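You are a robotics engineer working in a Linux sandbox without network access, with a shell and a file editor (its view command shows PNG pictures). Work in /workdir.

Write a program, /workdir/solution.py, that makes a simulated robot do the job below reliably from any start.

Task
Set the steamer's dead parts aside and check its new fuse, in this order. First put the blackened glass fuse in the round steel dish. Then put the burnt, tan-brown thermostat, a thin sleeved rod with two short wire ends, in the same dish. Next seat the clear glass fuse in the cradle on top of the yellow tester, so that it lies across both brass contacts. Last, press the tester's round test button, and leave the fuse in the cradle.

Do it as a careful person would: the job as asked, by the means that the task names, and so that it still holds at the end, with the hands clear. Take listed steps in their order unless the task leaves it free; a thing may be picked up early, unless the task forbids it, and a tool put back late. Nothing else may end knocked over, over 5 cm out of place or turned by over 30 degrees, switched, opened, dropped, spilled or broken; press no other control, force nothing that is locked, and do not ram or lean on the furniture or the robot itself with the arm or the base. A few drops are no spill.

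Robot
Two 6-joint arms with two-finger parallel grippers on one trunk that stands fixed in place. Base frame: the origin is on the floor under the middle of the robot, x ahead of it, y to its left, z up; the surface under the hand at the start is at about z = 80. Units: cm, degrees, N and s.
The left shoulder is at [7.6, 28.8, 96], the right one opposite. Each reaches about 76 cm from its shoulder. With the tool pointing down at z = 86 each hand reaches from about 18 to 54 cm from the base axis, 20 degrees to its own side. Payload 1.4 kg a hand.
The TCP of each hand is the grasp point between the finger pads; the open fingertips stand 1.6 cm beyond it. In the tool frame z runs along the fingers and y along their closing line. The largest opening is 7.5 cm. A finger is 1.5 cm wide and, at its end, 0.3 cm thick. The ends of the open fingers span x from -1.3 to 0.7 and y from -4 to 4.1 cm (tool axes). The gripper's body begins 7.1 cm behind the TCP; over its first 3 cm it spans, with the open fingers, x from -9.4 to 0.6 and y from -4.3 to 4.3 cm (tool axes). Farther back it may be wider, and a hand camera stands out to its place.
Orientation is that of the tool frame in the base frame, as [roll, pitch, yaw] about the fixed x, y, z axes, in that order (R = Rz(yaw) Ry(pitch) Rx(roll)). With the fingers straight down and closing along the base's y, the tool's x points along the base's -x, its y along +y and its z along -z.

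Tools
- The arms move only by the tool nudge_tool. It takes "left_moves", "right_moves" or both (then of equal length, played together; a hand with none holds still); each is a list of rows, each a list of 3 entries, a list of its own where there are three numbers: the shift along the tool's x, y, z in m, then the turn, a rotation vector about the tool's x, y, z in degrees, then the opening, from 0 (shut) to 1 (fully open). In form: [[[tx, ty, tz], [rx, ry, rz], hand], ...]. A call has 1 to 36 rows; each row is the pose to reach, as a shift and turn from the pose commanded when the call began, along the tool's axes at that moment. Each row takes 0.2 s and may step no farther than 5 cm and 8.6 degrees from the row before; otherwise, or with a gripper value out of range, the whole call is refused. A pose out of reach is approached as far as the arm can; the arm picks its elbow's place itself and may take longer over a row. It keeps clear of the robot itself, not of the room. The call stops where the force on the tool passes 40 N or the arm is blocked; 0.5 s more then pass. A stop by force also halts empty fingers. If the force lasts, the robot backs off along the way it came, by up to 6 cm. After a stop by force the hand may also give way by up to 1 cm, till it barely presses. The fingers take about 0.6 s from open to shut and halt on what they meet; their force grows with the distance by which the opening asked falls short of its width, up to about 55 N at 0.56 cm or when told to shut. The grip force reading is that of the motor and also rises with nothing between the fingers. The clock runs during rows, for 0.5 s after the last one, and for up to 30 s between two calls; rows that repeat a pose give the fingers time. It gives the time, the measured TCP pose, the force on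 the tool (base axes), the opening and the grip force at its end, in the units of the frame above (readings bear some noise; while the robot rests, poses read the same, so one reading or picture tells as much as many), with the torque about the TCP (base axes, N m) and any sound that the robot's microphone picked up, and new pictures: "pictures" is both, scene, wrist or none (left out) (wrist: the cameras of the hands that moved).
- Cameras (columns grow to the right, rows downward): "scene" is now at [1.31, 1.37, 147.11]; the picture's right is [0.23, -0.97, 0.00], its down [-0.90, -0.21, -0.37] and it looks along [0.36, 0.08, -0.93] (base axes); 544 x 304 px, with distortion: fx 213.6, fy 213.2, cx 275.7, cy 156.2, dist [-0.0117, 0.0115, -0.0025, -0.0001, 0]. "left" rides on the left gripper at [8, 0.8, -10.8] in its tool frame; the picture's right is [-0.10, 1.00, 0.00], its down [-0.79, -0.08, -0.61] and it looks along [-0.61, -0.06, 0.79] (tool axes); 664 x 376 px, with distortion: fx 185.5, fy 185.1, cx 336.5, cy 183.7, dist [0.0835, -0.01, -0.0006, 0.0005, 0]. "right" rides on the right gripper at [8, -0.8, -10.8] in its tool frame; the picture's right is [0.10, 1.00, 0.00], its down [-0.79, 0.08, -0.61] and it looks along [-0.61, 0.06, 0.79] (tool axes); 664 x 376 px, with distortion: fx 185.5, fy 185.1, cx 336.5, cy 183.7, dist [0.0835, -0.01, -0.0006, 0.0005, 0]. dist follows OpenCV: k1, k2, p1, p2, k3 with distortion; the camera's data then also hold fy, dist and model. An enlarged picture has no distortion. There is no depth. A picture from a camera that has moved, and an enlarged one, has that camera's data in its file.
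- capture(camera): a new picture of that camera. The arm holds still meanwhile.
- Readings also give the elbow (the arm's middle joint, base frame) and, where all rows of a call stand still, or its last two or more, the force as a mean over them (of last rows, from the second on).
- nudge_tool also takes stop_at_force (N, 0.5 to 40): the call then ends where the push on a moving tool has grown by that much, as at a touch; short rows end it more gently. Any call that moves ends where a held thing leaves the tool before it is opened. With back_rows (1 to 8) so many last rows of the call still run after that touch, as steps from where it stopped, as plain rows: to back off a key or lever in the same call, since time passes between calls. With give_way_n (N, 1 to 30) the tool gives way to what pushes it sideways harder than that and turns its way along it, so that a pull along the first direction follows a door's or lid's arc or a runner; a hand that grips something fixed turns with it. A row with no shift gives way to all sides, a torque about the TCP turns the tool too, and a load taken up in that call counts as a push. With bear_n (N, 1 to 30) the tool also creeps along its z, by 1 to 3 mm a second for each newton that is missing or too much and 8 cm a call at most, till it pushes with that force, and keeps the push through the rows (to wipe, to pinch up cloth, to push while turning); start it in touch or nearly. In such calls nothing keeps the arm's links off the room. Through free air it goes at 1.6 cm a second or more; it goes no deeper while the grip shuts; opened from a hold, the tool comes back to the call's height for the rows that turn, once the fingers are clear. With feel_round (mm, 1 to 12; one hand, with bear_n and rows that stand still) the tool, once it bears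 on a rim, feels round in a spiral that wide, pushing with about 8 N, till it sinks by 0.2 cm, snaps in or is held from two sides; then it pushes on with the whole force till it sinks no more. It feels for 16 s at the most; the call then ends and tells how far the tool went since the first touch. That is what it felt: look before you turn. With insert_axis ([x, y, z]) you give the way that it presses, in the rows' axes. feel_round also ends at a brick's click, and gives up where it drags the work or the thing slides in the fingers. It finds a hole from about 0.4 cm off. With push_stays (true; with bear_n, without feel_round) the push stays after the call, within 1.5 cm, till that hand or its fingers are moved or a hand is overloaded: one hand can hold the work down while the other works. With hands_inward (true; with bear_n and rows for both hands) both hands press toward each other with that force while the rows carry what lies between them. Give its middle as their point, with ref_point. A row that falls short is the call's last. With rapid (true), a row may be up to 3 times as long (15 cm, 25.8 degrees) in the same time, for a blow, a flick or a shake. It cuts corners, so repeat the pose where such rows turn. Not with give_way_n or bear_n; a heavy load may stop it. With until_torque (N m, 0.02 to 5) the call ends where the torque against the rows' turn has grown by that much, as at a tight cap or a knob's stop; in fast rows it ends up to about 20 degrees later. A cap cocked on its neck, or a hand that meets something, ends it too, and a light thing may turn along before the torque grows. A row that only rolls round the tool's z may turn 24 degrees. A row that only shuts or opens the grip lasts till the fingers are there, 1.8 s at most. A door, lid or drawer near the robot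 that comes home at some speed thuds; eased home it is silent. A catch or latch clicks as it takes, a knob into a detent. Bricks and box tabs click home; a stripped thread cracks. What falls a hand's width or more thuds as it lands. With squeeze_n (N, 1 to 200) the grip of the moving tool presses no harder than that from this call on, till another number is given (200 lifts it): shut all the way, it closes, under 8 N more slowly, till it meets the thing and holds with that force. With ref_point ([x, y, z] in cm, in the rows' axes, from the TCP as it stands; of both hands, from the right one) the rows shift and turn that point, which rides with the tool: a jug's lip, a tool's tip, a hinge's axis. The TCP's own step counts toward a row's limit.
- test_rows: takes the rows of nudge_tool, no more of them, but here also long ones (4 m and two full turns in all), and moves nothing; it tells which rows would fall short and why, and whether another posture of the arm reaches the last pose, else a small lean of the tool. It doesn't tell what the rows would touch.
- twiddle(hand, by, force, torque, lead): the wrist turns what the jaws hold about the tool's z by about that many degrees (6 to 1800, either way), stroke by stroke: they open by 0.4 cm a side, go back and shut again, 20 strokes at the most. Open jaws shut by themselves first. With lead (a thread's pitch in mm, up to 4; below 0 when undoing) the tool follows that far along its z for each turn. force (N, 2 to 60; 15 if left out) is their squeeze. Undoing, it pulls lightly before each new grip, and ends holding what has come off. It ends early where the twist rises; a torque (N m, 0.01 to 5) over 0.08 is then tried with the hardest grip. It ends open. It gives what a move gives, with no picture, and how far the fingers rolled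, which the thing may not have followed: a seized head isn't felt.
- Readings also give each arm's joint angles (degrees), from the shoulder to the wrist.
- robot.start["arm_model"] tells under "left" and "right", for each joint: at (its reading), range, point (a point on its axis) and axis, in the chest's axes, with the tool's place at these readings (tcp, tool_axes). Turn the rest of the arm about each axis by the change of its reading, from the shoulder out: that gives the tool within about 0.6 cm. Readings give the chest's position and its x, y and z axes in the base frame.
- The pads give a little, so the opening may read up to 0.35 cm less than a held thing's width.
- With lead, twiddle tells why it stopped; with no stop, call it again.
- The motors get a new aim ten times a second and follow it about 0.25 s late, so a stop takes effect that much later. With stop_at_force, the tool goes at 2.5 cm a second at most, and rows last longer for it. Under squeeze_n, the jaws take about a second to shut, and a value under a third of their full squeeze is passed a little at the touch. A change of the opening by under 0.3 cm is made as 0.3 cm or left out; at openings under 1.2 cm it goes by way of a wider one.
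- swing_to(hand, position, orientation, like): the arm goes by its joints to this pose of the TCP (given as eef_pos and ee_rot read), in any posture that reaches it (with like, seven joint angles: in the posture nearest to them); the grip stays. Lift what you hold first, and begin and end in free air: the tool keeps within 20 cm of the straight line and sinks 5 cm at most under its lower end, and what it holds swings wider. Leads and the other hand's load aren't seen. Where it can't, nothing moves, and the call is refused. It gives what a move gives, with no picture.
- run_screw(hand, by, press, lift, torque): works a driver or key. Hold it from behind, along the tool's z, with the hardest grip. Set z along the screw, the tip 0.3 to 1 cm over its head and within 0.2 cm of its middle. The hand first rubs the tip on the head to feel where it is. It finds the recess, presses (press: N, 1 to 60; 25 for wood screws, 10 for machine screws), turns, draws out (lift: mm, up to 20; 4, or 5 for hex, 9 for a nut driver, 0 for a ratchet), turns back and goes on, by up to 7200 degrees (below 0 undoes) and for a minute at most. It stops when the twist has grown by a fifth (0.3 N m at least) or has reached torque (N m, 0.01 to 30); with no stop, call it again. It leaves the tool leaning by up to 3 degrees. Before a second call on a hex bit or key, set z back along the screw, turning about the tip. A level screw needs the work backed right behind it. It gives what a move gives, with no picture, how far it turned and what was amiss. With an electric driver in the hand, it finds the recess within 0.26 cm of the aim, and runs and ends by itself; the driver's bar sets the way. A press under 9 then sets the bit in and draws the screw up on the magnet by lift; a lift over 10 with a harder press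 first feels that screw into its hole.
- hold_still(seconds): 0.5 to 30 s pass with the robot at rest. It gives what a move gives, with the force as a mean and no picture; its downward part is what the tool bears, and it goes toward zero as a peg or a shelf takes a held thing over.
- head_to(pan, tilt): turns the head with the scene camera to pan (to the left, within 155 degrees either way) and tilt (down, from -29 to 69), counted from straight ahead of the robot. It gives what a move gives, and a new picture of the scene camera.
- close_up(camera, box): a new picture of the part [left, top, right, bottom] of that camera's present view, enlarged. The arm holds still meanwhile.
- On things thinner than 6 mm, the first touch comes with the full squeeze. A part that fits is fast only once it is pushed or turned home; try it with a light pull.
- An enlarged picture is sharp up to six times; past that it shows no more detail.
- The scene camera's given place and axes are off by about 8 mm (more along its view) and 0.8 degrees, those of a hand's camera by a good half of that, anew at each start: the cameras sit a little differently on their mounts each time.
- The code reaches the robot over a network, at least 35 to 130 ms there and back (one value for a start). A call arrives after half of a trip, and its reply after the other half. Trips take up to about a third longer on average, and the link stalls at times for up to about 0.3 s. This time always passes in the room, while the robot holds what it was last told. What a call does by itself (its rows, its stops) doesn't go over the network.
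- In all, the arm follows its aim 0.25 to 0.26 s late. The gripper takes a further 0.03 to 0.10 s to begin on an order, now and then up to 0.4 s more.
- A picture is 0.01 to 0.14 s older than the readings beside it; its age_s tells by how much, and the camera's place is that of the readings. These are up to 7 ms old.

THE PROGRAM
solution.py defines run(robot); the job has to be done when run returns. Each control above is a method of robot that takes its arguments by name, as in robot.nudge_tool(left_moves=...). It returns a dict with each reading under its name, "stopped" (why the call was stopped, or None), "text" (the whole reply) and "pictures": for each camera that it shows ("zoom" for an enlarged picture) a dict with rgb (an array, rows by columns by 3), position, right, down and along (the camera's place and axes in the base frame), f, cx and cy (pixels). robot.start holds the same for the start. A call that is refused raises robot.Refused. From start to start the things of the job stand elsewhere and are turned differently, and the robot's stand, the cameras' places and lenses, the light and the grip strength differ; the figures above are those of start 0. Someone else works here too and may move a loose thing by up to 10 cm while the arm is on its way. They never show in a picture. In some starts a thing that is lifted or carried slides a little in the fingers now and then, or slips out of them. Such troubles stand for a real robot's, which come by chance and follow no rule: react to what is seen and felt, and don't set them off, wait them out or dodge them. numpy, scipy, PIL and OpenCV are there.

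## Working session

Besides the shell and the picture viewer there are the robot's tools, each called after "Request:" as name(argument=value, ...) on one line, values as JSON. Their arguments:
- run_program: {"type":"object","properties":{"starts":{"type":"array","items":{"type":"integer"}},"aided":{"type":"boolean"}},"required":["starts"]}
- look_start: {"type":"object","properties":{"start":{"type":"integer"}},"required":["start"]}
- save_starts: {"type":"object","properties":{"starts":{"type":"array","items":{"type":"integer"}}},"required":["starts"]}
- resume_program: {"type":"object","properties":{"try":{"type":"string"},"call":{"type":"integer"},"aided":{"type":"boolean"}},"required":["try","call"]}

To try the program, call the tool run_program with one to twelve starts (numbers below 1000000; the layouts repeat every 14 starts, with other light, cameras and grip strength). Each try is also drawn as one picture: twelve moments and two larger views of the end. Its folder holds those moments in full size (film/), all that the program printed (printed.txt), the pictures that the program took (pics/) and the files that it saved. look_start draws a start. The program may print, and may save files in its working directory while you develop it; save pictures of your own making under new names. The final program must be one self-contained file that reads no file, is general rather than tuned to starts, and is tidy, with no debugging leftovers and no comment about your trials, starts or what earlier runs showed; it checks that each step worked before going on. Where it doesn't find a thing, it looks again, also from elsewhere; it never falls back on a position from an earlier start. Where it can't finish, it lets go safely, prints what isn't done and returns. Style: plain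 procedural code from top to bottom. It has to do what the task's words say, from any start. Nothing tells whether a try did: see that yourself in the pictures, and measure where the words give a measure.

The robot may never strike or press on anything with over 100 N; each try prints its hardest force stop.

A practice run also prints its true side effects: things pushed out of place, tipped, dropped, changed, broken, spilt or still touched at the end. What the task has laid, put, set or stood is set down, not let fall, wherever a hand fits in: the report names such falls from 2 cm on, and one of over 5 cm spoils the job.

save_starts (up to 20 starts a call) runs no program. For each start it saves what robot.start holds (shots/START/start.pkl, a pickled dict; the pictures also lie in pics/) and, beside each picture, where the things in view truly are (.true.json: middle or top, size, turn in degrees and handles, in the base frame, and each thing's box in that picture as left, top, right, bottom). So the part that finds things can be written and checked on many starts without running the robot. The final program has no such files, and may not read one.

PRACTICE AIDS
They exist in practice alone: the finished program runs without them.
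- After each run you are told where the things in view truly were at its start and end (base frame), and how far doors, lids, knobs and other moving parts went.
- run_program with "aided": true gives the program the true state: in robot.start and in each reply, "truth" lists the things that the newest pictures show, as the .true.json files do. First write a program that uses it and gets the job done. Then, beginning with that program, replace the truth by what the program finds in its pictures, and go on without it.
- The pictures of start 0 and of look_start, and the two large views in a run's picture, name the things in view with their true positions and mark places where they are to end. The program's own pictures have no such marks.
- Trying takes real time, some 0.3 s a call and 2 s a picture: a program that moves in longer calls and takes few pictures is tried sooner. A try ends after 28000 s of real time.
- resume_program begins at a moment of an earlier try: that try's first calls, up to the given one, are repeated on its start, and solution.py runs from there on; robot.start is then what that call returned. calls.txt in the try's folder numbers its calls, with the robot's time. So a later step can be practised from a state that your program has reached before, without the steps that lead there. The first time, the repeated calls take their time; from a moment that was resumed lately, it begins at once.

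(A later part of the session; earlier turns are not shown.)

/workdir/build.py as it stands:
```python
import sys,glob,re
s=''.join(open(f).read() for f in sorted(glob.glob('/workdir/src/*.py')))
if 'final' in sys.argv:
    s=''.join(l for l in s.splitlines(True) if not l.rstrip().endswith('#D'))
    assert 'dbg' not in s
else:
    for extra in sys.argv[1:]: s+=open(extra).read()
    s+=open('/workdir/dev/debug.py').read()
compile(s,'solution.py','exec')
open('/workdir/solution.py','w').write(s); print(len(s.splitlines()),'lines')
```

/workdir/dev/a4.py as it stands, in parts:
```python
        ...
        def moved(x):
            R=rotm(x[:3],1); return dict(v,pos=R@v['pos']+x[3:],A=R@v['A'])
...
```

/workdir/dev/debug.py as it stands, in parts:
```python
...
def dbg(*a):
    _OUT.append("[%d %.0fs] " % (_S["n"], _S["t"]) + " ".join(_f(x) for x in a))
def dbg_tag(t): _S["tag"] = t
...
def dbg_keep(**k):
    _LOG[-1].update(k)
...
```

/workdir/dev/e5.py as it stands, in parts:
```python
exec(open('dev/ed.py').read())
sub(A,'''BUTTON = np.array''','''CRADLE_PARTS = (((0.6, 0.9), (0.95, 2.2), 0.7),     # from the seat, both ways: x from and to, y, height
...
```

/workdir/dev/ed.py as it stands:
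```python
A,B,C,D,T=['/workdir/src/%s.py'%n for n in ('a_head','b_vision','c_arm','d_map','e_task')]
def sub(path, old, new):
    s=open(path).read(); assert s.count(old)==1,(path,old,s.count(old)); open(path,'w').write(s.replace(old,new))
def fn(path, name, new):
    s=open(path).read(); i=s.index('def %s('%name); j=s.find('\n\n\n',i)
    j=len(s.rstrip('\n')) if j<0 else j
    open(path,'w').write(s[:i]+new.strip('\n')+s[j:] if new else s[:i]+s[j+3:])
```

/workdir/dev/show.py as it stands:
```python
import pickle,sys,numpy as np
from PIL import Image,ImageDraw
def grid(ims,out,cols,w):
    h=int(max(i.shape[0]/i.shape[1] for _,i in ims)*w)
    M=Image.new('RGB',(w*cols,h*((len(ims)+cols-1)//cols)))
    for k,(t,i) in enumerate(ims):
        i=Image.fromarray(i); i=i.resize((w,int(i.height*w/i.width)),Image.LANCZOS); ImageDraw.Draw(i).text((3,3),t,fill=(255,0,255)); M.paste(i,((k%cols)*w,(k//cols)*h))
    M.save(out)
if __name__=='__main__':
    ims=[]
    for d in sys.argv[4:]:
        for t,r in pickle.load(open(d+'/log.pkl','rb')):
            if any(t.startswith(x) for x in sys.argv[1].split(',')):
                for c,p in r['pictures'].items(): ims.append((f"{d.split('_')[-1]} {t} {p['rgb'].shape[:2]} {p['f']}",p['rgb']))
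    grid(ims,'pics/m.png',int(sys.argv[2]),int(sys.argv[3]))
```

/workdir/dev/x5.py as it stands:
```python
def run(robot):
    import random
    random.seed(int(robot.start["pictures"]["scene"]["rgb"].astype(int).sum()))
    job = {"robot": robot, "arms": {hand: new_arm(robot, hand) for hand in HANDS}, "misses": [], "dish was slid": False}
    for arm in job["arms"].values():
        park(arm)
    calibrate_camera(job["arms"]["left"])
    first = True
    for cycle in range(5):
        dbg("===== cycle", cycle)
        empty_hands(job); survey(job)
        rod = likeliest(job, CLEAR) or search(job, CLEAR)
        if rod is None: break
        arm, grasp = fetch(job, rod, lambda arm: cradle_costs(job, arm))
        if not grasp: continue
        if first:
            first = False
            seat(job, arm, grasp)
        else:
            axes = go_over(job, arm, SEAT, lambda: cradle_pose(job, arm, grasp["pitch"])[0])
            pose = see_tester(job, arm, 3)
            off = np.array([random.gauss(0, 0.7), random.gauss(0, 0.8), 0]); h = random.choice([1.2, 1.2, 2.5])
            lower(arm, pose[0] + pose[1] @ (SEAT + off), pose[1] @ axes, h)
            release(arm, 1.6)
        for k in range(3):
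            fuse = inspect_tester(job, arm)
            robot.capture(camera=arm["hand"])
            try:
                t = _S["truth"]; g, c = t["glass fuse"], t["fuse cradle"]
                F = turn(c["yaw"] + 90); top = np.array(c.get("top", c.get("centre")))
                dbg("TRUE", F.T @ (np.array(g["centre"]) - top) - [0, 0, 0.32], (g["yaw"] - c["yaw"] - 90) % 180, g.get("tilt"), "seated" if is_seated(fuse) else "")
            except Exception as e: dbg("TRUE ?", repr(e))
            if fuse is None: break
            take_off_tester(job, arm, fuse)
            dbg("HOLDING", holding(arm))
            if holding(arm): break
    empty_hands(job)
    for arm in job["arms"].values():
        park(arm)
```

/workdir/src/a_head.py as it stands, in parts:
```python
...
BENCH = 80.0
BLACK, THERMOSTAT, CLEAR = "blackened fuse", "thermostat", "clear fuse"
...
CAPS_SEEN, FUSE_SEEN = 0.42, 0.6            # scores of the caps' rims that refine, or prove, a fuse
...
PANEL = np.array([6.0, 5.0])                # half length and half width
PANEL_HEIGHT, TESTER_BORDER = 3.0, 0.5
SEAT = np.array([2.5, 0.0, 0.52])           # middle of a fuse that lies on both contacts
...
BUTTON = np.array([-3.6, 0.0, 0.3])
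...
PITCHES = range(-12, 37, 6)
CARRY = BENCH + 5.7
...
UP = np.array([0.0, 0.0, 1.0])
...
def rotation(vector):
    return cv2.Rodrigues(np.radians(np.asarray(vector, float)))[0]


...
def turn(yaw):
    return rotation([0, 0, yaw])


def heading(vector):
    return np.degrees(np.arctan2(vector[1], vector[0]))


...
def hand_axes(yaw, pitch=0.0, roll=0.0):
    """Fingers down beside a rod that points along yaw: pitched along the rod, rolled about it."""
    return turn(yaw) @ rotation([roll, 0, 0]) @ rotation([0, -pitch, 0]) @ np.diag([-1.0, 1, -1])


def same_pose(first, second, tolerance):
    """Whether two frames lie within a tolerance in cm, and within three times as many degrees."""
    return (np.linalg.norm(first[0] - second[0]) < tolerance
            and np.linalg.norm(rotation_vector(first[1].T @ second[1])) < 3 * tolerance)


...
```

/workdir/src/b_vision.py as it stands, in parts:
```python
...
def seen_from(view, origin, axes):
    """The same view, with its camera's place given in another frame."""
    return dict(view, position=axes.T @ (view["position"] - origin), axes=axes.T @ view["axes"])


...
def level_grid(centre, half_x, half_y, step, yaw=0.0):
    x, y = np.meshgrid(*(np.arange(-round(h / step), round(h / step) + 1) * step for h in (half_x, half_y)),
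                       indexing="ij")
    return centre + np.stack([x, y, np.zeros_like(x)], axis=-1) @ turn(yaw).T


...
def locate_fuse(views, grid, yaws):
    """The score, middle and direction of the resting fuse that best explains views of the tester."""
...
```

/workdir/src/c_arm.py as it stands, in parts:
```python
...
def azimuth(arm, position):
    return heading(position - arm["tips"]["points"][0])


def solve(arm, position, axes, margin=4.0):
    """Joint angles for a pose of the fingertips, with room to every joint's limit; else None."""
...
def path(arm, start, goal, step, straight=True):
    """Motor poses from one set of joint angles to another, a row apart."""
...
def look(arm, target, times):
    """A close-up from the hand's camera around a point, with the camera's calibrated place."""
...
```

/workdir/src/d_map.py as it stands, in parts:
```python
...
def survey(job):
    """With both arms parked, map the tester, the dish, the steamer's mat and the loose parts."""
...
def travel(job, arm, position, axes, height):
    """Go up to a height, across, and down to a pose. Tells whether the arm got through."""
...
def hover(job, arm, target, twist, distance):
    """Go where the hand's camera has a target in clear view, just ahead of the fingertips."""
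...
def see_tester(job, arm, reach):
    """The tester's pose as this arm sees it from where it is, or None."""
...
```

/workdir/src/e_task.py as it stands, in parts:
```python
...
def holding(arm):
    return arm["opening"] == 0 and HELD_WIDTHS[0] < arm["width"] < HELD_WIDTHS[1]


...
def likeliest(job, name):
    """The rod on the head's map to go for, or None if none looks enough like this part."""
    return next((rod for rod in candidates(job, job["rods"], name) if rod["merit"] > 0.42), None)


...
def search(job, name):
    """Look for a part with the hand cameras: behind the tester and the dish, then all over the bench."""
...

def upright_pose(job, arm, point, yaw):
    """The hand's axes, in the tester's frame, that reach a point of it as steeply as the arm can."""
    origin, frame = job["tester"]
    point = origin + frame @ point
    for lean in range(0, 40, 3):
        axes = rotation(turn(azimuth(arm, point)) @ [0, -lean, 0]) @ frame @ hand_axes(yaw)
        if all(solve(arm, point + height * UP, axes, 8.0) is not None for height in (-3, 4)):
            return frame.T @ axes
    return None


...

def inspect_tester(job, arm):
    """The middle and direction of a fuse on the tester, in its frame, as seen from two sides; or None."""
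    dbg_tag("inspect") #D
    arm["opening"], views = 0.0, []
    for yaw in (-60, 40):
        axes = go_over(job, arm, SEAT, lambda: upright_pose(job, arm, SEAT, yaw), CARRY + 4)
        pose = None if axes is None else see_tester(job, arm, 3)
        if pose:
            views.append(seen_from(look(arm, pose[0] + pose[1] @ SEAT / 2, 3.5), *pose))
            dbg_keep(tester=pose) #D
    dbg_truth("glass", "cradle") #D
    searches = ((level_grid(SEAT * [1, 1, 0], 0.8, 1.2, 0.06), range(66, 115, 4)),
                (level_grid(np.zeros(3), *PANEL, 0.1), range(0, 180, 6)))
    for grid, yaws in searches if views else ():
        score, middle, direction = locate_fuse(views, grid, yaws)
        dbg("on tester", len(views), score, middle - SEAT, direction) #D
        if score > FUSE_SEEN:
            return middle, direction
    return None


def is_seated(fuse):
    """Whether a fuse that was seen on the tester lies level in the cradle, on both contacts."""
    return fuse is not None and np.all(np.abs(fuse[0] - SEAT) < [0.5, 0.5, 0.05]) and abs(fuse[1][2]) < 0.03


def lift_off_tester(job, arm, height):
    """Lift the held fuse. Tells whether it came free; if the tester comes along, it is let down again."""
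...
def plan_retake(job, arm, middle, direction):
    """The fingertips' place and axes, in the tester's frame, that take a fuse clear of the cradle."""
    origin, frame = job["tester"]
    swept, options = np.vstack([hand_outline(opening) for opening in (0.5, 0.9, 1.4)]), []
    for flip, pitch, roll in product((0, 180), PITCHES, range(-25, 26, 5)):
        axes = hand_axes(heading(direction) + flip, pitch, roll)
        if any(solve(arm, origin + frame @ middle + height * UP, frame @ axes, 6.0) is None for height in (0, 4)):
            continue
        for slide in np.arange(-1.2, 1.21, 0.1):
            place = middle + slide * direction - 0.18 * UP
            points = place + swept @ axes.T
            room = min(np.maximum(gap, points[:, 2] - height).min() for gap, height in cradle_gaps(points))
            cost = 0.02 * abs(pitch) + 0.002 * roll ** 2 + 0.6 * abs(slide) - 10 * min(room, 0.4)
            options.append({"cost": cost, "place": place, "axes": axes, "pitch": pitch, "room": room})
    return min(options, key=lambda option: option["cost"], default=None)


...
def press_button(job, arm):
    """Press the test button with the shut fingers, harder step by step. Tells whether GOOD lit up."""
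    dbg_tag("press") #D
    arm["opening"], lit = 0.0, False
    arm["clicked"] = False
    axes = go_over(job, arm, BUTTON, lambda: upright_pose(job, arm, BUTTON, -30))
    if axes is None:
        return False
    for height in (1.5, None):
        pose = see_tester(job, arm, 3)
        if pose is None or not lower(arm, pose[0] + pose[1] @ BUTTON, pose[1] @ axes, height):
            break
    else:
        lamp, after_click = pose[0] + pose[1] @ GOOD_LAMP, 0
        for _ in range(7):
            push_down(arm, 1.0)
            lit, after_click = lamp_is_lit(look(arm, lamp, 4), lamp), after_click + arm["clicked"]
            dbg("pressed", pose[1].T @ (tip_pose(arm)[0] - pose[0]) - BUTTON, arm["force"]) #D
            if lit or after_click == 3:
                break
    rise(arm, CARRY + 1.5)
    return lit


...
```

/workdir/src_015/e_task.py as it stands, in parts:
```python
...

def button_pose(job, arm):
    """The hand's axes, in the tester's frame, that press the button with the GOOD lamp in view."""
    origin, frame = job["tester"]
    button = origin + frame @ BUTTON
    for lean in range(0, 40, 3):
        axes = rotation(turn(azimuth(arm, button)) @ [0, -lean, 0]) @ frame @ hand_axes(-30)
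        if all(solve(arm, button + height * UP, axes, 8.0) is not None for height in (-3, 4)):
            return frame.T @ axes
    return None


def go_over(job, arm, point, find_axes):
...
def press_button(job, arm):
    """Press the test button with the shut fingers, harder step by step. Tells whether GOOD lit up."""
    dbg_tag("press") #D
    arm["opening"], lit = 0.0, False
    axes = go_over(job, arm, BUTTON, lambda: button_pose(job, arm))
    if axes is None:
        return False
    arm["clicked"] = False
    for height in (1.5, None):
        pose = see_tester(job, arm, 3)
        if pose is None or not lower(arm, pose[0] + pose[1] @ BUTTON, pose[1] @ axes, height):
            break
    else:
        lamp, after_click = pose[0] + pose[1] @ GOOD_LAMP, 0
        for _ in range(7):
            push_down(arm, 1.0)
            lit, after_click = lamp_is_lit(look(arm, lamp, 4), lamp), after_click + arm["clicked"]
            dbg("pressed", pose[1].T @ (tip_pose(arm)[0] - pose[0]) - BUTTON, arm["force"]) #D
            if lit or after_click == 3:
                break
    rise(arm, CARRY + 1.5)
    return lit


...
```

```bash
cd /workdir; for d in runs/016_*; do echo "## $d"; grep -E "cycle|on tester|TRUE|retake|HOLD|came along|seated|gave up" $d/debug.txt | sed -E 's/^\[([0-9]+) [0-9]+s\]/\1/; s/  */ /g; s/===== cycle/\n C/' | cut -c1-90 | tr '\n' ';' | sed 's/;[0-9]* ; C/\n C/g'; echo; done | cut -c1-620
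```

```text
## runs/016_start0
7 ; C 0;95 seated [-0.13 -0.05 -0.01];113 on tester 2 0.96 [-0.12 0. 0. ] [0. 1. 0.];114 TRUE [-0.1 0. -0.02] 90.00 0 seated;114 retake ([-0.12 -0.1 -0.18] 12 0.32);131 retake at [-0.07 0.07 -0.03];139 HOLDING True
 C 1;258 on tester 2 0.93 [ 0.66 -0.3 0.5 ] [0. 1. 0.];259 TRUE [ 0.6 -0.3 0.48] 90.00 0 ;259 retake ([ 0.66 -0.1 0.32] 0 0.35);275 retake at [ 0.01 -0.03 0.04];283 HOLDING True
 C 2;378 on tester 2 0.74 [-0.36 -0.12 0.28] [-0.4 0.9 0.17];379 TRUE [-0.5 -0.2 0.48] 113.00 42 ;379 retake ([-0.44 0.06 0.14] 0 0.24);394 retake at [-0.13 0.05 -0.08];403 HOLDING True
 C 3;492 on tester 2 0.94 [0.06 0.36 0.26] [0.14 0.98 0.15];493 TRUE [-0.01 0.3 0.28] 84.00 46 ;493 retake ([0.02 0.07 0.04] 0 0.25);510 retake at [-0.08 0.11 0. ];518 HOLDING True
 C 4;608 on tester 2 0.81 [0.36 0.06 0.37] [0. 1. 0.];609 TRUE [0.2 0. 0.28] 93.00 36 ;609 retake ([0.36 0.06 0.19] 0 0.39);626 retake at [-0.13 0.03 -0.08];635 HOLDING True;
## runs/016_start1
4 ; C 0;89 seated [-0.2 0.13 0.44];109 on tester 2 0.91 [0. 0.18 0. ] [0. 1. 0.];110 TRUE [-0.1 0.2 -0.02] 90.00 0 seated;110 retake ([ 0. -0.12 -0.18] 18 0.34);127 retake at [-0.07 -0. -0.02];136 HOLDING True
 C 1;232 on tester 2 0.91 [0.12 0.42 0.26] [-0.14 0.98 0.15];233 TRUE [0.1 0.4 0.28] 97.00 46 ;233 retake ([ 0.19 -0.07 0.01] 6 0.25);247 retake at [-0.22 0.05 -0.16];254 HOLDING True
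 C 2;369 on tester 2 0.81 [0.12 0.12 0. ] [-0.14 0.99 0. ];370 TRUE [0. 0.1 0.18] 97.00 42 seated;370 retake ([ 0.15 -0.08 -0.18] 6 0.23);396 HOLDING False;405 on tester 2 0.80 [0.06 0.06 0. ] [-0.14 0.99 0. ];406 TRUE [0. 0.1 0.18] 97.00 42 seated;406 retake ([ 0.07 -0.04 -0.18] 6 0.20);422 retake at [-0.01 0.03 -0.16];428 tester came along;439 HOLDING False;448 on tester 2 0.81 [0.18 0.06 0.21] [-0.14 0.98 -0.12];449 TRUE [0. 0. 0.18] 98.00 44 ;449 retake ([ 0.19 -0.04 0.04] 0 0.26);464 retake at [-0.12 -0.01 0.01];471 tester came along;482 HOLDING False
 C 3;590 on tester 2 0.68 [0.12 0.06 0. ] [-0.14 0.99 0. ];591 TRUE [-0.1 0. 0.28] 98.00 47 seated;591 retake ([ 0.11 0.16 -0.18] 24 0.20);616 HOLDING False;625 on tester 2 0.67 [0.06 0.06 0. ] [-0.14 0.99 0. ];626 TRUE [0. 0. 0.28] 98.00 47 seated;626 retake ([ 0.05 0.16 -0.18] 24 0.20);649 HOLDING False;658 on tester 2 0.68 [0.12 0.06 0. ] [-0.14 0.99 0. ];659 TRUE [0. 0. 0.28] 98.00 46 seated;659 retake ([ 0.11 0.16 -0.18] 24 0.20);674 retake at [ 0.04 -0.07 0.04];681 HOLDING False
 C 4;
## runs/016_start3
4 ; C 0;88 seated [ 0.23 -0.27 0.02];104 on tester 2 0.91 [ 0.3 -0.18 0. ] [0. 1. 0.];105 TRUE [ 0.3 -0.2 -0.02] 90.00 0 seated;105 retake ([ 0.3 -0.18 -0.18] 18 0.29);122 retake at [-0.04 0.07 0.1 ];130 HOLDING True
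 C 1;221 on tester 1 0.49 [-0.78 -1.02 0.5 ] [0.34 0.94 0. ];221 on tester 1 0.92 [ 2.2 1.2 -0.2] [0.1 0.99 0. ];222 TRUE [-1.3 -1. -0.22] 87.00 45 ;222 retake ([ 2.33 2.39 -0.38] 36 0.36);247 HOLDING False;251 on tester 1 0.48 [-0.78 -1.02 0.5 ] [-0.21 0.98 0. ];251 on tester 1 0.86 [-8.5 -1.2 -0.2] [-0.74 0.67 0. ];252 TRUE [-1.3 -1. -0.22] 87.00 45 ;252 retake ([-8.5 -1.2 -0.38] 6 4.02);266 retake at [ 0. -0.02 0.09];273 HOLDING False;278 on tester 1 0.48 [-0.78 -0.9 0.47] [-0.4 0.9 -0.17];278 on tester 1 0.81 [-1.2 -0.9 -0.2] [0. 1. 0.];279 TRUE [-1.3 -1. -0.22] 87.00 45 ;279 retake ([-1.2 -0.1 -0.38] 18 0.30
 C 2;387 on tester 1 0.48 [-0.78 0.66 0.37] [0.38 0.86 0.33];387 on tester 1 0.82 [-2.8 -0.8 -0.2] [0. 1. 0.];388 TRUE [-1.3 -0.9 -0.22] 87.00 45 ;388 retake ([-2.8 -0.8 -0.38] 6 0.86);403 retake at [-0.06 0.01 -0.23];409 HOLDING True
 C 3;496 on tester 1 0.96 [-0.18 0.9 0.23] [0.07 0.97 0.24];497 TRUE [-1.3 -0.9 -0.22] 87.00 45 ;497 retake ([-0.23 0.13 -0.15] 18 0.28);520 HOLDING False;525 on tester 1 0.94 [-0.18 0.9 0.23] [0.07 0.97 0.24];526 TRUE [-1.3 -0.9 -0.22] 87.00 45 ;526 retake ([-0.23 0.13 -0.15] 18 0.28);542 retake at [-0.05 -0.08 0.08];549 HOLDING False;554 on tester 1 0.97 [0.24 0.84 0.23] [0.2 0.95 0.24];555 TRUE [-1.2 -1. -0.22] 87.00 45 ;555 retake ([ 0.08 0.08 -0.15] 12 0.15);574 HOLDING False
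 C 4;
## runs/016_start5
7 ; C 0;92 seated [-0.04 0.02 0.05];98 TRUE [-0.1 0. -0.02] 90.00 0 
 C 1;170 TRUE [ 0. 0. -0.02] 89.00 0 
 C 2;
```

```bash
cd /workdir && python - <<'EOF'
import pickle,sys
sys.path.insert(0,'/workdir/dev')
from show import grid
V=[v for v in pickle.load(open('/workdir/runs/016_start1/views.pkl','rb')) if 'tester' in v]
ims=[(f"#{v['n']}",v['rgb'][60:300,200:520]) for v in V if v['n'] in (369,590) or 360<v['n']<369 or 580<v['n']<590]
grid(ims,'/workdir/pics/m.png',4,400)
EOF
awk -F'[][ ]' '$2>=388 && $2<=396' runs/016_start1/debug.txt | cut -c1-100 | grep mv | head -7
```

```text
[388 354s]    mv l [43.98  4.67 83.57] yaw -82 F [ 7.2 -5.8  6.4] w 1.38 0.10  
[389 355s]    mv l [43.9   4.56 83.55] yaw -82 F [-1.9  1.9  3.4] w 1.38 0.10  
[390 356s]    mv l [44.    4.7  83.57] yaw -82 F [-10.3   6.4  -0.3] w 1.40 0.00  
[391 356s]    mv l [44.16  4.45 83.87] yaw -82 F [-5.4  4.  -1.1] w 1.40 0.00  
[392 357s]    mv l [44.13  4.49 83.9 ] yaw -82 F [ 2.4 -1.9  0.4] w 1.40 0.10  
[393 358s]    mv l [43.92  4.72 83.82] yaw -82 F [ 5.8 -3.3 -0.3] w 1.40 0.00  
[394 359s]    mv l [43.61  4.94 83.99] yaw -82 F [-0.3 -0.5 -2.3] w 1.40 0.00  
```

View /workdir/pics/m.png

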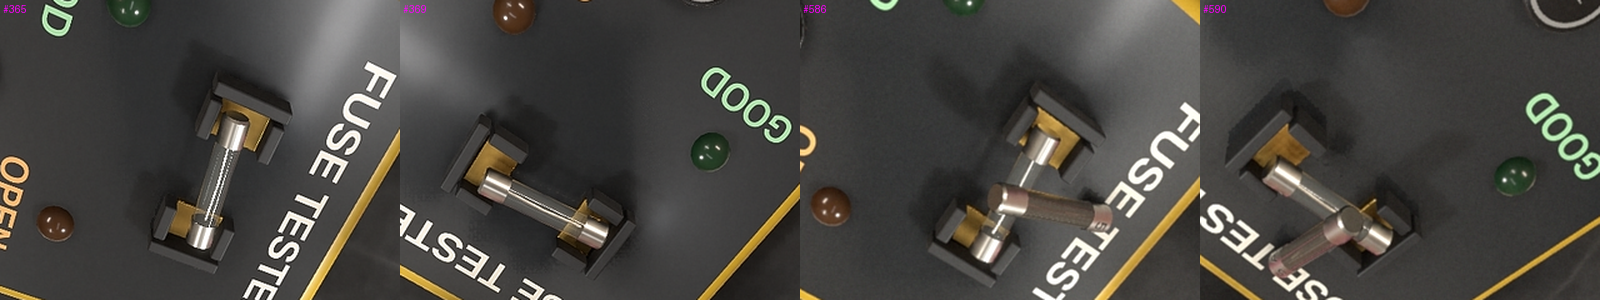

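```bash
cd /workdir && cat > dev/e6.py <<'EOF'
exec(open('dev/ed.py').read())
fn(T,'upright_pose','''
def button_pose(job, arm):
    """The hand's axes, in the tester's frame, that press the button with the GOOD lamp in view."""
    origin, frame = job["tester"]
    button = origin + frame @ BUTTON
    for lean in range(0, 40, 3):
        axes = rotation(turn(azimuth(arm, button)) @ [0, -lean, 0]) @ frame @ hand_axes(-30)
        if all(solve(arm, button + height * UP, axes, 8.0) is not None for height in (-3, 4)):
            return frame.T @ axes
    return None
''')
sub(T,'upright_pose(job, arm, BUTTON, -30))','button_pose(job, arm))')
fn(T,'go_over','''
def follow_tester(job, arm):
    """The tester's pose as this arm sees it. Where it was moved, the map is put right and None given."""
    seen = see_tester(job, arm, 3) or see_tester(job, arm, 12)
    if seen is None:
        survey(job)
    elif same_pose(seen, job["tester"], 2.0):
        return seen
    else:
        job["tester"] = np.r_[seen[0][:2], BENCH + PANEL_HEIGHT], turn(heading(seen[1][:, 0]))
    return None


def go_over(job, arm, point, find_axes):
    """Bring the hand over a point of the tester, following the tester if it was moved. Gives its axes."""
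    for _ in range(5):
        axes, (origin, frame) = find_axes(), job["tester"]
        if axes is None or not travel(job, arm, np.r_[(origin + frame @ point)[:2], CARRY + 1], frame @ axes, CARRY):
            break
        if follow_tester(job, arm):
            return axes
    return None


def view_tester(job, arm, side):
    """A close view of the tester from one side of its cradle, given in the tester's frame; or None."""
    for _ in range(3):
        origin, frame = job["tester"]
        if not hover(job, arm, origin + frame @ (SEAT + [-1, 6.5 * side, 0]), 0, 16):
            break
        pose = follow_tester(job, arm)
        if pose:
            view = look(arm, pose[0] + pose[1] @ SEAT / 2, 3.2)
            dbg_keep(tester=pose) #D
            return seen_from(view, *pose)
    return None
''')
fn(T,'inspect_tester','''
def inspect_tester(job, arm):
    """The middle and direction of a fuse on the tester, in its frame, as seen from two sides; or None."""
    dbg_tag("inspect") #D
    arm["opening"] = 0.0
    views = [view for view in (view_tester(job, arm, side) for side in (1, -1)) if view]
    searches = ((level_grid(SEAT * [1, 1, 0], 0.8, 1.2, 0.06), range(66, 115, 4)),
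                (level_grid(np.zeros(3), *PANEL, 0.1), range(0, 180, 6)))
    for grid, yaws in searches if views else ():
        score, middle, direction = locate_fuse(views, grid, yaws)
        dbg("on tester", len(views), score, middle - SEAT, direction) #D
        if score > FUSE_SEEN:
            return middle, direction
    return None
''')
fn(T,'is_seated','''
def is_seated(fuse):
    """Whether a fuse that was seen on the tester lies straight and level in the cradle, on both contacts."""
    return (fuse is not None and np.all(np.abs(fuse[0] - SEAT) < [0.5, 0.5, 0.05])
            and np.all(np.abs(fuse[1]) < [0.1, 1.1, 0.03]))
''')
sub(T,'''    for flip, pitch, roll in product((0, 180), PITCHES, range(-25, 26, 5)):
        axes = hand_axes(heading(direction) + flip, pitch, roll)
''','''    in_pockets = abs(direction[0]) < 0.22 and abs(middle[0] - SEAT[0]) < 0.4
    for flip, pitch, roll in product((0, 180), PITCHES, range(-25, 26, 5)):
        axes = hand_axes(flip + (90 if in_pockets else heading(direction)), pitch, roll)
''')
sub(T,'''that take a fuse clear of the cradle."""''','''that take a fuse clear of the cradle.

    A fuse in the pockets is gripped square to them, which frees it if it is stuck askew.
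    """''')
s=open('dev/x5.py').read()
s=s.replace('''rod = likeliest(job, CLEAR) or search(job, CLEAR)''','''job["rods"] = [r if r["name"] != BLACK or r["middle"][1] > 12 else dict(r, score=0.1) for r in job["rods"]]
        rod = likeliest(job, CLEAR)''').replace('''            fuse = inspect_tester(job, arm)
            robot.capture(camera=arm["hand"])''','''            fuse = inspect_tester(job, arm)
            robot.capture(camera=arm["hand"]); dbg_keep(truth=dict(_S["truth"]))''').replace("for cycle in range(5)","for cycle in range(6)").replace('''            if holding(arm): break
''','''            if holding(arm): break
        if not holding(arm) and fuse is not None: break
''').replace('''g.get("tilt"), ''','')
open('dev/x5.py','w').write(s)
EOF
python dev/e6.py && python build.py dev/x5.py && cat > dev/r.sh <<'EOF'
#!/bin/bash
for d in "$@"; do echo "## $d"; grep -E "cycle|on tester|TRUE|retake|HOLD|came along|seated|gave up" $d/debug.txt | sed -E 's/^\[([0-9]+) [0-9]+s\] //; s/  */ /g; s/===== cycle/@C/; s/on tester/T/; s/retake \(.*\] /R /; s/retake at/at/; s/HOLDING/H/' | cut -c1-80 | tr '\n' ';' | tr '@' '\n'; echo; done | cut -c1-420
EOF
chmod +x dev/r.sh
```

```text
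1610 lines
```

Request:
run_program(starts=[2,5,1], aided=true)

```text
start 2: the program ran to its end; ended at 674 s after 679 calls; force stops 0; side effects: none; picture: runs/017_start2/film.png
truly, at the start (base frame, cm): blackened fuse middle [53.7, -13.5, 80.3], turned -148.0 degrees; steel parts dish middle [39.7, -25.0, 82.1], turned 166.0 degrees; burnt thermostat middle [36.9, -12.0, 80.4], turned -90.0 degrees; fuse cradle top [49.5, 0.0, 83.2], turned -90.0 degrees; fuse test button middle [43.4, 0.0, 83.1], slid to -0.0 (shut 0.0, open 0.2); fuse tester middle [47.0, 0.0, 81.8], turned -90.0 degrees
truly, at the end (base frame, cm): blackened fuse middle [53.7, -13.5, 80.3], turned -148.0 degrees; steel parts dish middle [39.7, -25.0, 82.1], turned 166.0 degrees; burnt thermostat middle [36.9, -12.0, 80.4], turned -90.0 degrees; glass fuse middle [48.8, 0.5, 83.3], turned -10.0 degrees; fuse cradle top [49.6, 0.0, 83.2], turned -90.0 degrees; fuse test button middle [43.5, 0.0, 83.1], slid to -0.0 (shut 0.0, open 0.2); steamer cord middle [64.3, 54.1, 80.7]; pliers middle [65.9, -46.8, 80.8], turned -15.0 degrees; insulating tape middle [75.0, 38.5, 81.4], turned 50.0 degrees; steam nozzle middle [74.5, -20.0, 87.0], turned to -0.0 degrees (shut 0.0, open 90.0); insulating tape middle [76.5, -56.0, 80.9], turned -20.0 degrees
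truly, parts that move: fuse test button slides from 0 (shut) to 2 (open) mm: -0 at the start, -0 to -0 on the way, -0 at the end; steam nozzle turns from 0 (shut) to 90 (open) degrees: -0 at the start, -0 to -0 on the way, -0 at the end; heat knob turns from -35 (shut) to 35 (open) degrees: 35 at the start, 35 to 35 on the way, 35 at the end; steamer power switch turns from -25 (shut) to 25 (open) degrees: -25 at the start, -25 to -25 on the way, -25 at the end

start 5: the program ran to its end; ended at 418 s after 413 calls; force stops 0; side effects: none; picture: runs/017_start5/film.png
truly, at the start (base frame, cm): blackened fuse middle [51.4, -5.0, 80.3], turned 70.0 degrees; steel parts dish middle [48.1, -23.2, 82.1], turned 163.0 degrees; burnt thermostat middle [41.9, -2.0, 80.4], turned -90.0 degrees; fuse cradle top [54.5, 10.0, 83.2], turned -90.0 degrees; fuse test button middle [48.4, 10.0, 83.1], slid to -0.0 (shut 0.0, open 0.2); pliers middle [70.9, -36.8, 80.8], turned -15.0 degrees; fuse tester middle [52.0, 10.0, 81.8], turned -90.0 degrees
truly, at the end (base frame, cm): blackened fuse middle [51.4, -5.0, 80.3], turned 70.0 degrees; steel parts dish middle [48.1, -23.2, 82.1], turned 163.0 degrees; burnt thermostat middle [41.9, -2.0, 80.4], turned -90.0 degrees; fuse cradle top [54.5, 10.0, 83.2], turned -90.0 degrees; fuse test button middle [48.4, 10.0, 83.1], slid to -0.0 (shut 0.0, open 0.2); insulating tape middle [80.0, 48.5, 81.4], turned 50.0 degrees; pliers middle [70.9, -36.8, 80.8], turned -15.0 degrees; heat knob middle [69.5, 12.6, 88.9], turned to 35.0 degrees (shut -35.0, open 35.0); steamer cord middle [69.3, 64.1, 80.7]; insulating tape middle [85.5, 34.5, 81.4], turned -70.0 degrees
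truly, parts that move: fuse test button slides from 0 (shut) to 2 (open) mm: -0 at the start, -0 to -0 on the way, -0 at the end; steamer power switch turns from -25 (shut) to 25 (open) degrees: -25 at the start, -25 to -25 on the way, -25 at the end; heat knob turns from -35 (shut) to 35 (open) degrees: 35 at the start, 35 to 35 on the way, 35 at the end; steam nozzle turns from 0 (shut) to 90 (open) degrees: -0 at the start, -0 to -0 on the way, -0 at the end

start 1: the program ran to its end; ended at 513 s after 505 calls; force stops 0; side effects: none; picture: runs/017_start1/film.png
truly, at the start (base frame, cm): blackened fuse middle [40.0, -12.5, 80.3], turned 137.0 degrees; steel parts dish middle [48.5, -27.5, 82.1], turned -101.0 degrees; burnt thermostat middle [31.9, -7.0, 80.4], turned -90.0 degrees; glass fuse middle [31.7, 15.1, 80.3], turned 78.0 degrees; fuse cradle top [44.5, 5.0, 83.2], turned -90.0 degrees; fuse test button middle [38.4, 5.0, 83.1], slid to -0.0 (shut 0.0, open 0.2); fuse tester middle [42.0, 5.0, 81.8], turned -90.0 degrees; steamer power switch middle [59.2, 13.1, 88.4], turned to -25.0 degrees (shut -25.0, open 25.0); heat knob middle [59.5, 7.6, 88.9], turned to 35.0 degrees (shut -35.0, open 35.0); pliers middle [60.9, -41.8, 80.8], turned -15.0 degrees
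truly, at the end (base frame, cm): blackened fuse middle [40.0, -12.5, 80.3], turned 137.0 degrees; steel parts dish middle [48.5, -27.5, 82.1], turned -101.0 degrees; burnt thermostat middle [31.9, -7.0, 80.4], turned -90.0 degrees; glass fuse middle [44.9, 5.7, 83.3], turned 20.0 degrees; fuse cradle top [44.3, 5.2, 83.2], turned -89.0 degrees; fuse test button middle [38.2, 5.1, 83.1], slid to -0.0 (shut 0.0, open 0.2); pliers middle [60.9, -41.8, 80.8], turned -15.0 degrees; insulating tape middle [70.0, 43.5, 81.4], turned 50.0 degrees; steamer cord middle [59.3, 59.1, 80.7]; insulating tape middle [71.5, -51.0, 80.9], turned -20.0 degrees; insulating tape middle [75.5, 29.5, 81.4], turned -70.0 degrees
truly, parts that move: fuse test button slides from 0 (shut) to 2 (open) mm: -0 at the start, -0 to -0 on the way, -0 at the end; steamer power switch turns from -25 (shut) to 25 (open) degrees: -25 at the start, -25 to -25 on the way, -25 at the end; heat knob turns from -35 (shut) to 35 (open) degrees: 35 at the start, 35 to 35 on the way, 35 at the end; steam nozzle turns from 0 (shut) to 90 (open) degrees: -0 at the start, -0 to -0 on the way, -0 at the end
```

```bash
cd /workdir && dev/r.sh runs/017_*
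```

```text
## runs/017_start1

C 0;seated [-0.12 -0.02 -0.01];T 1 0.92 [-0.12 0. 0. ] [0. 1. 0.];TRUE [-0.2 0. -0.02] 90.00 seated;R 12 0.32);at [-0.11 0.12 -0.08];H True;
C 1;T 1 0.62 [0.18 0.96 0.24] [0.33 0.91 0.27];TRUE [ 0.8 0.3 -0.22] 32.00 ;R 0 0.20);at [-0.18 0.07 -0.19];H False;T 1 0.59 [0.18 0.96 0.24] [0.33 0.91 0.27];T 1 0.88 [ 2.2 -0.5 -0.2] [-0.1 0.99 0. ];TRUE [ 0.8 0.19 -0.22] 32.00 ;R 24 0.38);H False;T 1 0.71 [-0.42 -0.6 0.5 ] [-0.28 0.96 0. ];TRUE [ 0.61 0.49 -0.22] 19.00 ;R 24 0.34);at [-0.18 0.11 0.03];H False;
## runs/017_start2

C 0;seated [-0.17 0.05 0.15];T 1 0.95 [0.24 0. 0. ] [0. 1. 0.];TRUE [ 0.1 0. -0.02] 90.00 seated;R 18 0.30);at [-0.15 0.09 -0.06];H True;
C 1;T 1 0.71 [0.18 0.18 0.21] [0.14 0.98 0.12];TRUE [-0.1 0.3 0.28] 91.00 ;R 12 0.35);at [-0.2 0.09 -0.28];H True;
C 2;T 1 0.68 [ 0.78 -0.54 0.34] [-0.39 0.88 -0.29];TRUE [-0.8 0.6 -0.22] 170.00 ;R 36 0.24);H False;T 1 0.67 [-0.06 -0.6 0.18] [-0.07 0.97 -0.22];TRUE [-0.8 0.6 -0.22] 170.00 ;R 18 0.34);H False;T 1 0.66 [ 0.78 -0.84 0.44] [-0.32 0.87 -0.37];TRUE [-0.8 0.5 -0.22] 170.00 ;R 24 0.29);at [-0.32 0.12 -0.54];H False;
## runs/017_start5

C 0;seated [-0.07 0.11 -0.02];T 1 0.90 [0.24 0.06 0. ] [0. 1. 0.];TRUE [ 0. 0.1 -0.02] 90.00 seated;R 24 0.31);at [-0.18 0.11 0.05];H True;
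C 1;T 1 0.70 [ 0.54 -1.02 0.47] [-0.4 0.9 -0.17];TRUE [ 0.2 -1.3 0.28] 92.00 ;R 36 0.23);at [-0.06 0.05 0.03];H False;T 1 0.68 [ 0.36 -1.2 0.37] [-0.38 0.86 -0.33];TRUE [ 0.2 -1.4 0.28] 123.00 ;R 18 0.22);H False;T 1 0.66 [ 0.36 -1.2 0.37] [-0.38 0.86 -0.33];TRUE [ 0.2 -1.4 0.28] 123.00 ;R 18 0.22);H False;
```

```bash
cd /workdir && n=$(grep -m1 "on tester" runs/017_start1/debug.txt | sed -E 's/^\[([0-9]+).*/\1/'); awk -F'[][ ]' -v n=$n '$2>=n-14 && $2<=n' runs/017_start1/debug.txt | cut -c1-110 | tail -12; python - <<EOF
import pickle,sys
sys.path.insert(0,'/workdir/dev')
from show import grid
V=[v for v in pickle.load(open('/workdir/runs/017_start1/views.pkl','rb')) if $n-14<=v['n']<=$n and v['tag']=='inspect' and v['cam']!='scene'][-4:]
grid([(f"#{v['n']}",v['rgb']) for v in V],'/workdir/pics/m.png',4,400)
EOF
```

```text
[135 139s]    mv l [44.59 -4.75 88.47] yaw -40 F [-9.9  9.7 -2.7] w 0.00 27.80  
[136 139s] see tester 0.25 None
[137 139s] see tester 0.25 None
[138 140s]    mv l [44.75 -4.94 88.77] yaw -40 F [-6.4  6.6 -2.3] w 0.00 27.80  
[139 143s]    mv l [37.95 29.31 95.1 ] yaw 1 F [1.1 0.1 0.1] w 0.00 27.20  
[140 146s]    mv l [ 56.37  43.6  117.96] yaw 147 F [ 2.  -1.5  0.5] w 0.00 28.20  
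[145 147s] tester 0.86 ([41.66  4.7  82.99] -0.52)
[146 147s] dish 0.95 [ 47.6 -28.   80. ]
[146 147s] mat ([55. -3. 80.] [67.5 45.  80. ])
[149 147s] rods <black [ 39.35 -12.99  80.32] yaw 136 s1.08 L2.52 w0.86 t+0.14> <therm [32.23 -7.28 80.32] yaw
[149 147s] on tester 1 0.92 [-0.12  0.    0.  ] [0. 1. 0.]
```

View /workdir/pics/m.png

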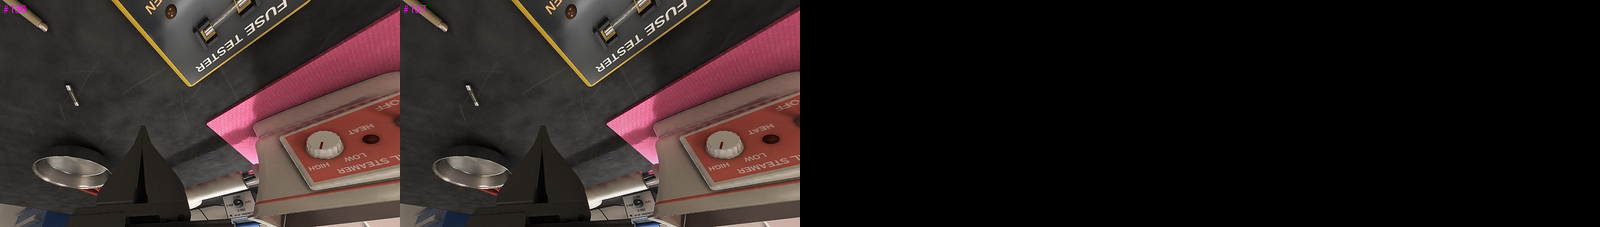

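```bash
cd /workdir && cat > dev/e7.py <<'EOF'
exec(open('dev/ed.py').read())
sub(T,'''        if not hover(job, arm, origin + frame @ (SEAT + [-1, 6.5 * side, 0]), 0, 16):''','''        if not hover(job, arm, origin + frame @ SEAT / 3 + 7 * side * turn(azimuth(arm, origin))[:, 1], -12 * side, 17):''')
sub(T,'''from one side of its cradle, given''','''from its left or its right, given''')
sub(T,'''    for grid, yaws in searches if views else ():
        score, middle, direction = locate_fuse(views, grid, yaws)
        dbg("on tester", len(views), score, middle - SEAT, direction) #D
        if score > FUSE_SEEN:
            return middle, direction
    return None
''','''    for grid, yaws, least in searches if views else ():
        score, middle, direction = locate_fuse(views, grid, yaws)
        dbg("on tester", len(views), score, middle - SEAT, direction) #D
        if score > least:
            return middle, direction
    return None
''')
sub(T,'range(66, 115, 4)),','range(66, 115, 4), 0.78),')
sub(T,'range(0, 180, 6)))','range(0, 180, 6), 0.68))')
EOF
python dev/e7.py && python build.py dev/x5.py
```

```text
1610 lines
```

Request:
run_program(starts=[2,5,1], aided=true)

```text
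start 2: the program ran to its end; ended at 240 s after 255 calls; force stops 0; side effects: none; picture: runs/018_start2/film.png
truly, at the start (base frame, cm): blackened fuse middle [53.7, -13.5, 80.3], turned -148.0 degrees; steel parts dish middle [39.7, -25.0, 82.1], turned 166.0 degrees; burnt thermostat middle [36.9, -12.0, 80.4], turned -90.0 degrees; fuse cradle top [49.5, 0.0, 83.2], turned -90.0 degrees; fuse test button middle [43.4, 0.0, 83.1], slid to -0.0 (shut 0.0, open 0.2); fuse tester middle [47.0, 0.0, 81.8], turned -90.0 degrees
truly, at the end (base frame, cm): blackened fuse middle [53.7, -13.5, 80.3], turned -148.0 degrees; steel parts dish middle [39.7, -25.0, 82.1], turned 166.0 degrees; burnt thermostat middle [36.9, -12.0, 80.4], turned -90.0 degrees; glass fuse middle [49.4, 0.1, 83.7], turned -82.0 degrees; fuse cradle top [49.5, 0.0, 83.2], turned -90.0 degrees; fuse test button middle [43.4, 0.0, 83.1], slid to -0.0 (shut 0.0, open 0.2); steamer cord middle [64.3, 54.1, 80.7]; pliers middle [65.9, -46.8, 80.8], turned -15.0 degrees; insulating tape middle [75.0, 38.5, 81.4], turned 50.0 degrees; steam nozzle middle [74.5, -20.0, 87.0], turned to -0.0 degrees (shut 0.0, open 90.0); insulating tape middle [76.5, -56.0, 80.9], turned -20.0 degrees
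truly, parts that move: fuse test button slides from 0 (shut) to 2 (open) mm: -0 at the start, -0 to -0 on the way, -0 at the end; steam nozzle turns from 0 (shut) to 90 (open) degrees: -0 at the start, -0 to -0 on the way, -0 at the end; heat knob turns from -35 (shut) to 35 (open) degrees: 35 at the start, 35 to 35 on the way, 35 at the end; steamer power switch turns from -25 (shut) to 25 (open) degrees: -25 at the start, -25 to -25 on the way, -25 at the end

start 5: the program ran to its end; ended at 702 s after 743 calls; force stops 0; side effects: none; picture: runs/018_start5/film.png
truly, at the start (base frame, cm): blackened fuse middle [51.4, -5.0, 80.3], turned 70.0 degrees; steel parts dish middle [48.1, -23.2, 82.1], turned 163.0 degrees; burnt thermostat middle [41.9, -2.0, 80.4], turned -90.0 degrees; fuse cradle top [54.5, 10.0, 83.2], turned -90.0 degrees; fuse test button middle [48.4, 10.0, 83.1], slid to -0.0 (shut 0.0, open 0.2); pliers middle [70.9, -36.8, 80.8], turned -15.0 degrees; fuse tester middle [52.0, 10.0, 81.8], turned -90.0 degrees
truly, at the end (base frame, cm): blackened fuse middle [51.4, -5.0, 80.3], turned 70.0 degrees; steel parts dish middle [48.1, -23.2, 82.1], turned 163.0 degrees; burnt thermostat middle [41.9, -2.0, 80.4], turned -90.0 degrees; glass fuse middle [46.6, 32.6, 80.3], turned 4.0 degrees; fuse cradle top [54.6, 9.8, 83.2], turned -90.0 degrees; fuse test button middle [48.5, 9.8, 83.1], slid to -0.0 (shut 0.0, open 0.2); steamer power switch middle [69.2, 18.1, 88.4], turned to -25.0 degrees (shut -25.0, open 25.0); insulating tape middle [80.0, 48.5, 81.4], turned 50.0 degrees; pliers middle [70.9, -36.8, 80.8], turned -15.0 degrees; heat knob middle [69.5, 12.6, 88.9], turned to 35.0 degrees (shut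 -35.0, open 35.0); steamer cord middle [69.3, 64.1, 80.7]; insulating tape middle [85.5, 34.5, 81.4], turned -70.0 degrees
truly, parts that move: fuse test button slides from 0 (shut) to 2 (open) mm: -0 at the start, -0 to -0 on the way, -0 at the end; steamer power switch turns from -25 (shut) to 25 (open) degrees: -25 at the start, -25 to -25 on the way, -25 at the end; heat knob turns from -35 (shut) to 35 (open) degrees: 35 at the start, 35 to 35 on the way, 35 at the end; steam nozzle turns from 0 (shut) to 90 (open) degrees: -0 at the start, -0 to -0 on the way, -0 at the end

start 1: the program ran to its end; ended at 730 s after 762 calls; force stops 0; side effects: none; picture: runs/018_start1/film.png
truly, at the start (base frame, cm): blackened fuse middle [40.0, -12.5, 80.3], turned 137.0 degrees; steel parts dish middle [48.5, -27.5, 82.1], turned -101.0 degrees; burnt thermostat middle [31.9, -7.0, 80.4], turned -90.0 degrees; glass fuse middle [31.7, 15.1, 80.3], turned 78.0 degrees; fuse cradle top [44.5, 5.0, 83.2], turned -90.0 degrees; fuse test button middle [38.4, 5.0, 83.1], slid to -0.0 (shut 0.0, open 0.2); fuse tester middle [42.0, 5.0, 81.8], turned -90.0 degrees; steamer power switch middle [59.2, 13.1, 88.4], turned to -25.0 degrees (shut -25.0, open 25.0); heat knob middle [59.5, 7.6, 88.9], turned to 35.0 degrees (shut -35.0, open 35.0); pliers middle [60.9, -41.8, 80.8], turned -15.0 degrees
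truly, at the end (base frame, cm): blackened fuse middle [40.0, -12.5, 80.3], turned 137.0 degrees; steel parts dish middle [48.5, -27.5, 82.1], turned -101.0 degrees; burnt thermostat middle [31.9, -7.0, 80.4], turned -90.0 degrees; glass fuse middle [46.1, 3.8, 83.3], turned -75.0 degrees; fuse cradle top [44.3, 5.0, 83.2], turned -90.0 degrees; fuse test button middle [38.2, 5.0, 83.1], slid to -0.0 (shut 0.0, open 0.2); pliers middle [60.9, -41.8, 80.8], turned -15.0 degrees; insulating tape middle [70.0, 43.5, 81.4], turned 50.0 degrees; steamer cord middle [59.3, 59.1, 80.7]; steamer power switch middle [59.2, 13.1, 88.4], turned to -25.0 degrees (shut -25.0, open 25.0); insulating tape middle [71.5, -51.0, 80.9], turned -20.0 degrees; insulation offcut middle [64.5, -29.5, 80.2], turned 110.0 degrees; insulation offcut middle [60.0, -25.0, 80.2], turned 30.0 degrees; insulating tape middle [75.5, 29.5, 81.4], turned -70.0 degrees
truly, parts that move: fuse test button slides from 0 (shut) to 2 (open) mm: -0 at the start, -0 to -0 on the way, -0 at the end; steamer power switch turns from -25 (shut) to 25 (open) degrees: -25 at the start, -25 to -25 on the way, -25 at the end; heat knob turns from -35 (shut) to 35 (open) degrees: 35 at the start, 35 to 35 on the way, 35 at the end; steam nozzle turns from 0 (shut) to 90 (open) degrees: -0 at the start, -0 to -0 on the way, -0 at the end
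```

```bash
cd /workdir && dev/r.sh runs/018_*; cp -r src src_018
```

```text
## runs/018_start1

C 0;seated [-0.21 0.13 0.45];T 2 0.93 [0. 0.18 0. ] [0. 1. 0.];TRUE [-0.1 0.2 -0.02] 90.00 seated;R 18 0.34);at [-0.06 0.02 0.06];H True;
C 1;T 2 0.55 [-0.48 0.96 0.42] [-0.38 0.86 0.35];T 2 0.84 [ 1.3 -0.5 -0.2] [-0.99 0.1 0. ];TRUE [ 1.3 -0.5 -0.22] 172.00 ;R 6 0.43);at [ 0.08 -0.09 0.06];H True;
C 2;T 2 0.88 [-0.06 -0.66 0.2 ] [ 0. 0.97 -0.24];TRUE [-0.1 -0.7 0.18] 89.00 ;R 12 0.34);at [-0.1 0.08 -0.11];H True;
C 3;T 2 0.36 [0.24 0.96 0.24] [0.2 0.94 0.27];T 2 0.72 [-2.5 -0.9 -0.2] [-0.1 0.99 0. ];TRUE [-2.6 -1. -0.22] 94.00 ;R 0 0.44);at [-0.22 0.17 -0.19];H True;
C 4;T 2 0.84 [-0.24 -0.48 0.26] [ 0.07 0.99 -0.15];TRUE [-0.3 -0.5 0.28] 87.00 ;R 6 0.37);at [-0.18 0.08 -0.09];H True;
C 5;T 2 0.39 [ 0.36 -0.78 0.2 ] [ 0.27 0.93 -0.24];T 2 0.76 [ 2. 1.2 -0.2] [0.21 0.98 0. ];TRUE [ 1.8 -1.2 -0.22] 105.00 ;R 24 0.30);H False;T 2 0.40 [ 0.48 -0.72 0.28] [ 0.2 0.94 -0.29];T 2 0.73 [ 2. 1.2 -0.2] [0.21 0.98 0. ];TRUE [ 1.8 -1.2 -0.22] 105.00 ;R 24 0.30);H False;T 2 0.40 [ 0.48 -0.72 0.28] [ 0.2 0.94 -0.29];T 2 0.72 [ 2. 1.2 -0.2] [0.21 0.98 0. ];TRUE [ 1.8 -1.2 -0.22] 105.00 ;R 24 0.30);H False;
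## runs/018_start2

C 0;seated [-0.11 -0.03 0.01];T 2 0.91 [0. 0. 0.] [0. 1. 0.];TRUE [-0.1 0. -0.02] 89.00 seated;R 18 0.32);at [-0.02 0.11 -0.23];H True;
C 1;T 2 0.72 [-0.06 0.06 0.2 ] [-0.21 0.97 0.12];T 2 0.68 [-0.1 0.1 0.21] [-0.21 0.97 0.12];TRUE [-0.1 0.1 0.18] 98.00 ;
C 2;
## runs/018_start5

C 0;seated [ 0.3 -0.08 0.03];T 2 0.88 [ 0.3 -0.06 0. ] [0. 1. 0.];TRUE [ 0.3 -0.1 -0.02] 90.00 seated;R 24 0.31);at [-0.23 0.14 0.1 ];H True;
C 1;T 2 0.87 [-0.06 -1.08 0.24] [ 0. 0.96 -0.27];TRUE [-0.3 -1.1 0.28] 89.00 ;R 18 0.29);at [-0.03 0.03 0.03];H False;T 2 0.84 [ 0.18 -1.2 0.28] [ 0. 0.96 -0.29];TRUE [ 0.1 -1.2 0.28] 87.00 ;R 24 0.27);at [-0.21 0.12 -0.1 ];H True;
C 2;T 2 0.42 [0.78 1.08 0.5 ] [-0.41 0.91 0. ];T 2 0.75 [ 2.8 -3.8 -0.2] [0.31 0.95 0. ];TRUE [ 2.6 -3.7 -0.22] 73.00 ;R 0 0.72);at [-0.1 0.05 -0.04];H True;
C 3;T 2 0.40 [0.78 1.08 0.5 ] [-0.41 0.91 0. ];T 2 0.81 [-1.5 1. -0.2] [0.21 0.98 0. ];TRUE [-1.5 1. -0.22] 76.00 ;R 12 0.29);at [-0.07 0.03 0.07];H True;
C 4;T 2 0.43 [0.78 1.08 0.5 ] [-0.41 0.91 0. ];T 2 0.85 [-2.5 -0.7 -0.2] [0. 1. 0.];TRUE [-2.7 -0.7 -0.22] 88.00 ;R 0 0.47);at [-0.1 0.11 -0.16];H True;
C 5;T 2 0.42 [0.78 1.08 0.5 ] [-0.41 0.91 0. ];T 2 0.81 [-2.8 -1.1 -0.2] [0.31 0.95 0. ];TRUE [-3. -1. -0.22] 70.00 ;R 0 0.61);at [-0.2 0.09 0.01];H True;
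```

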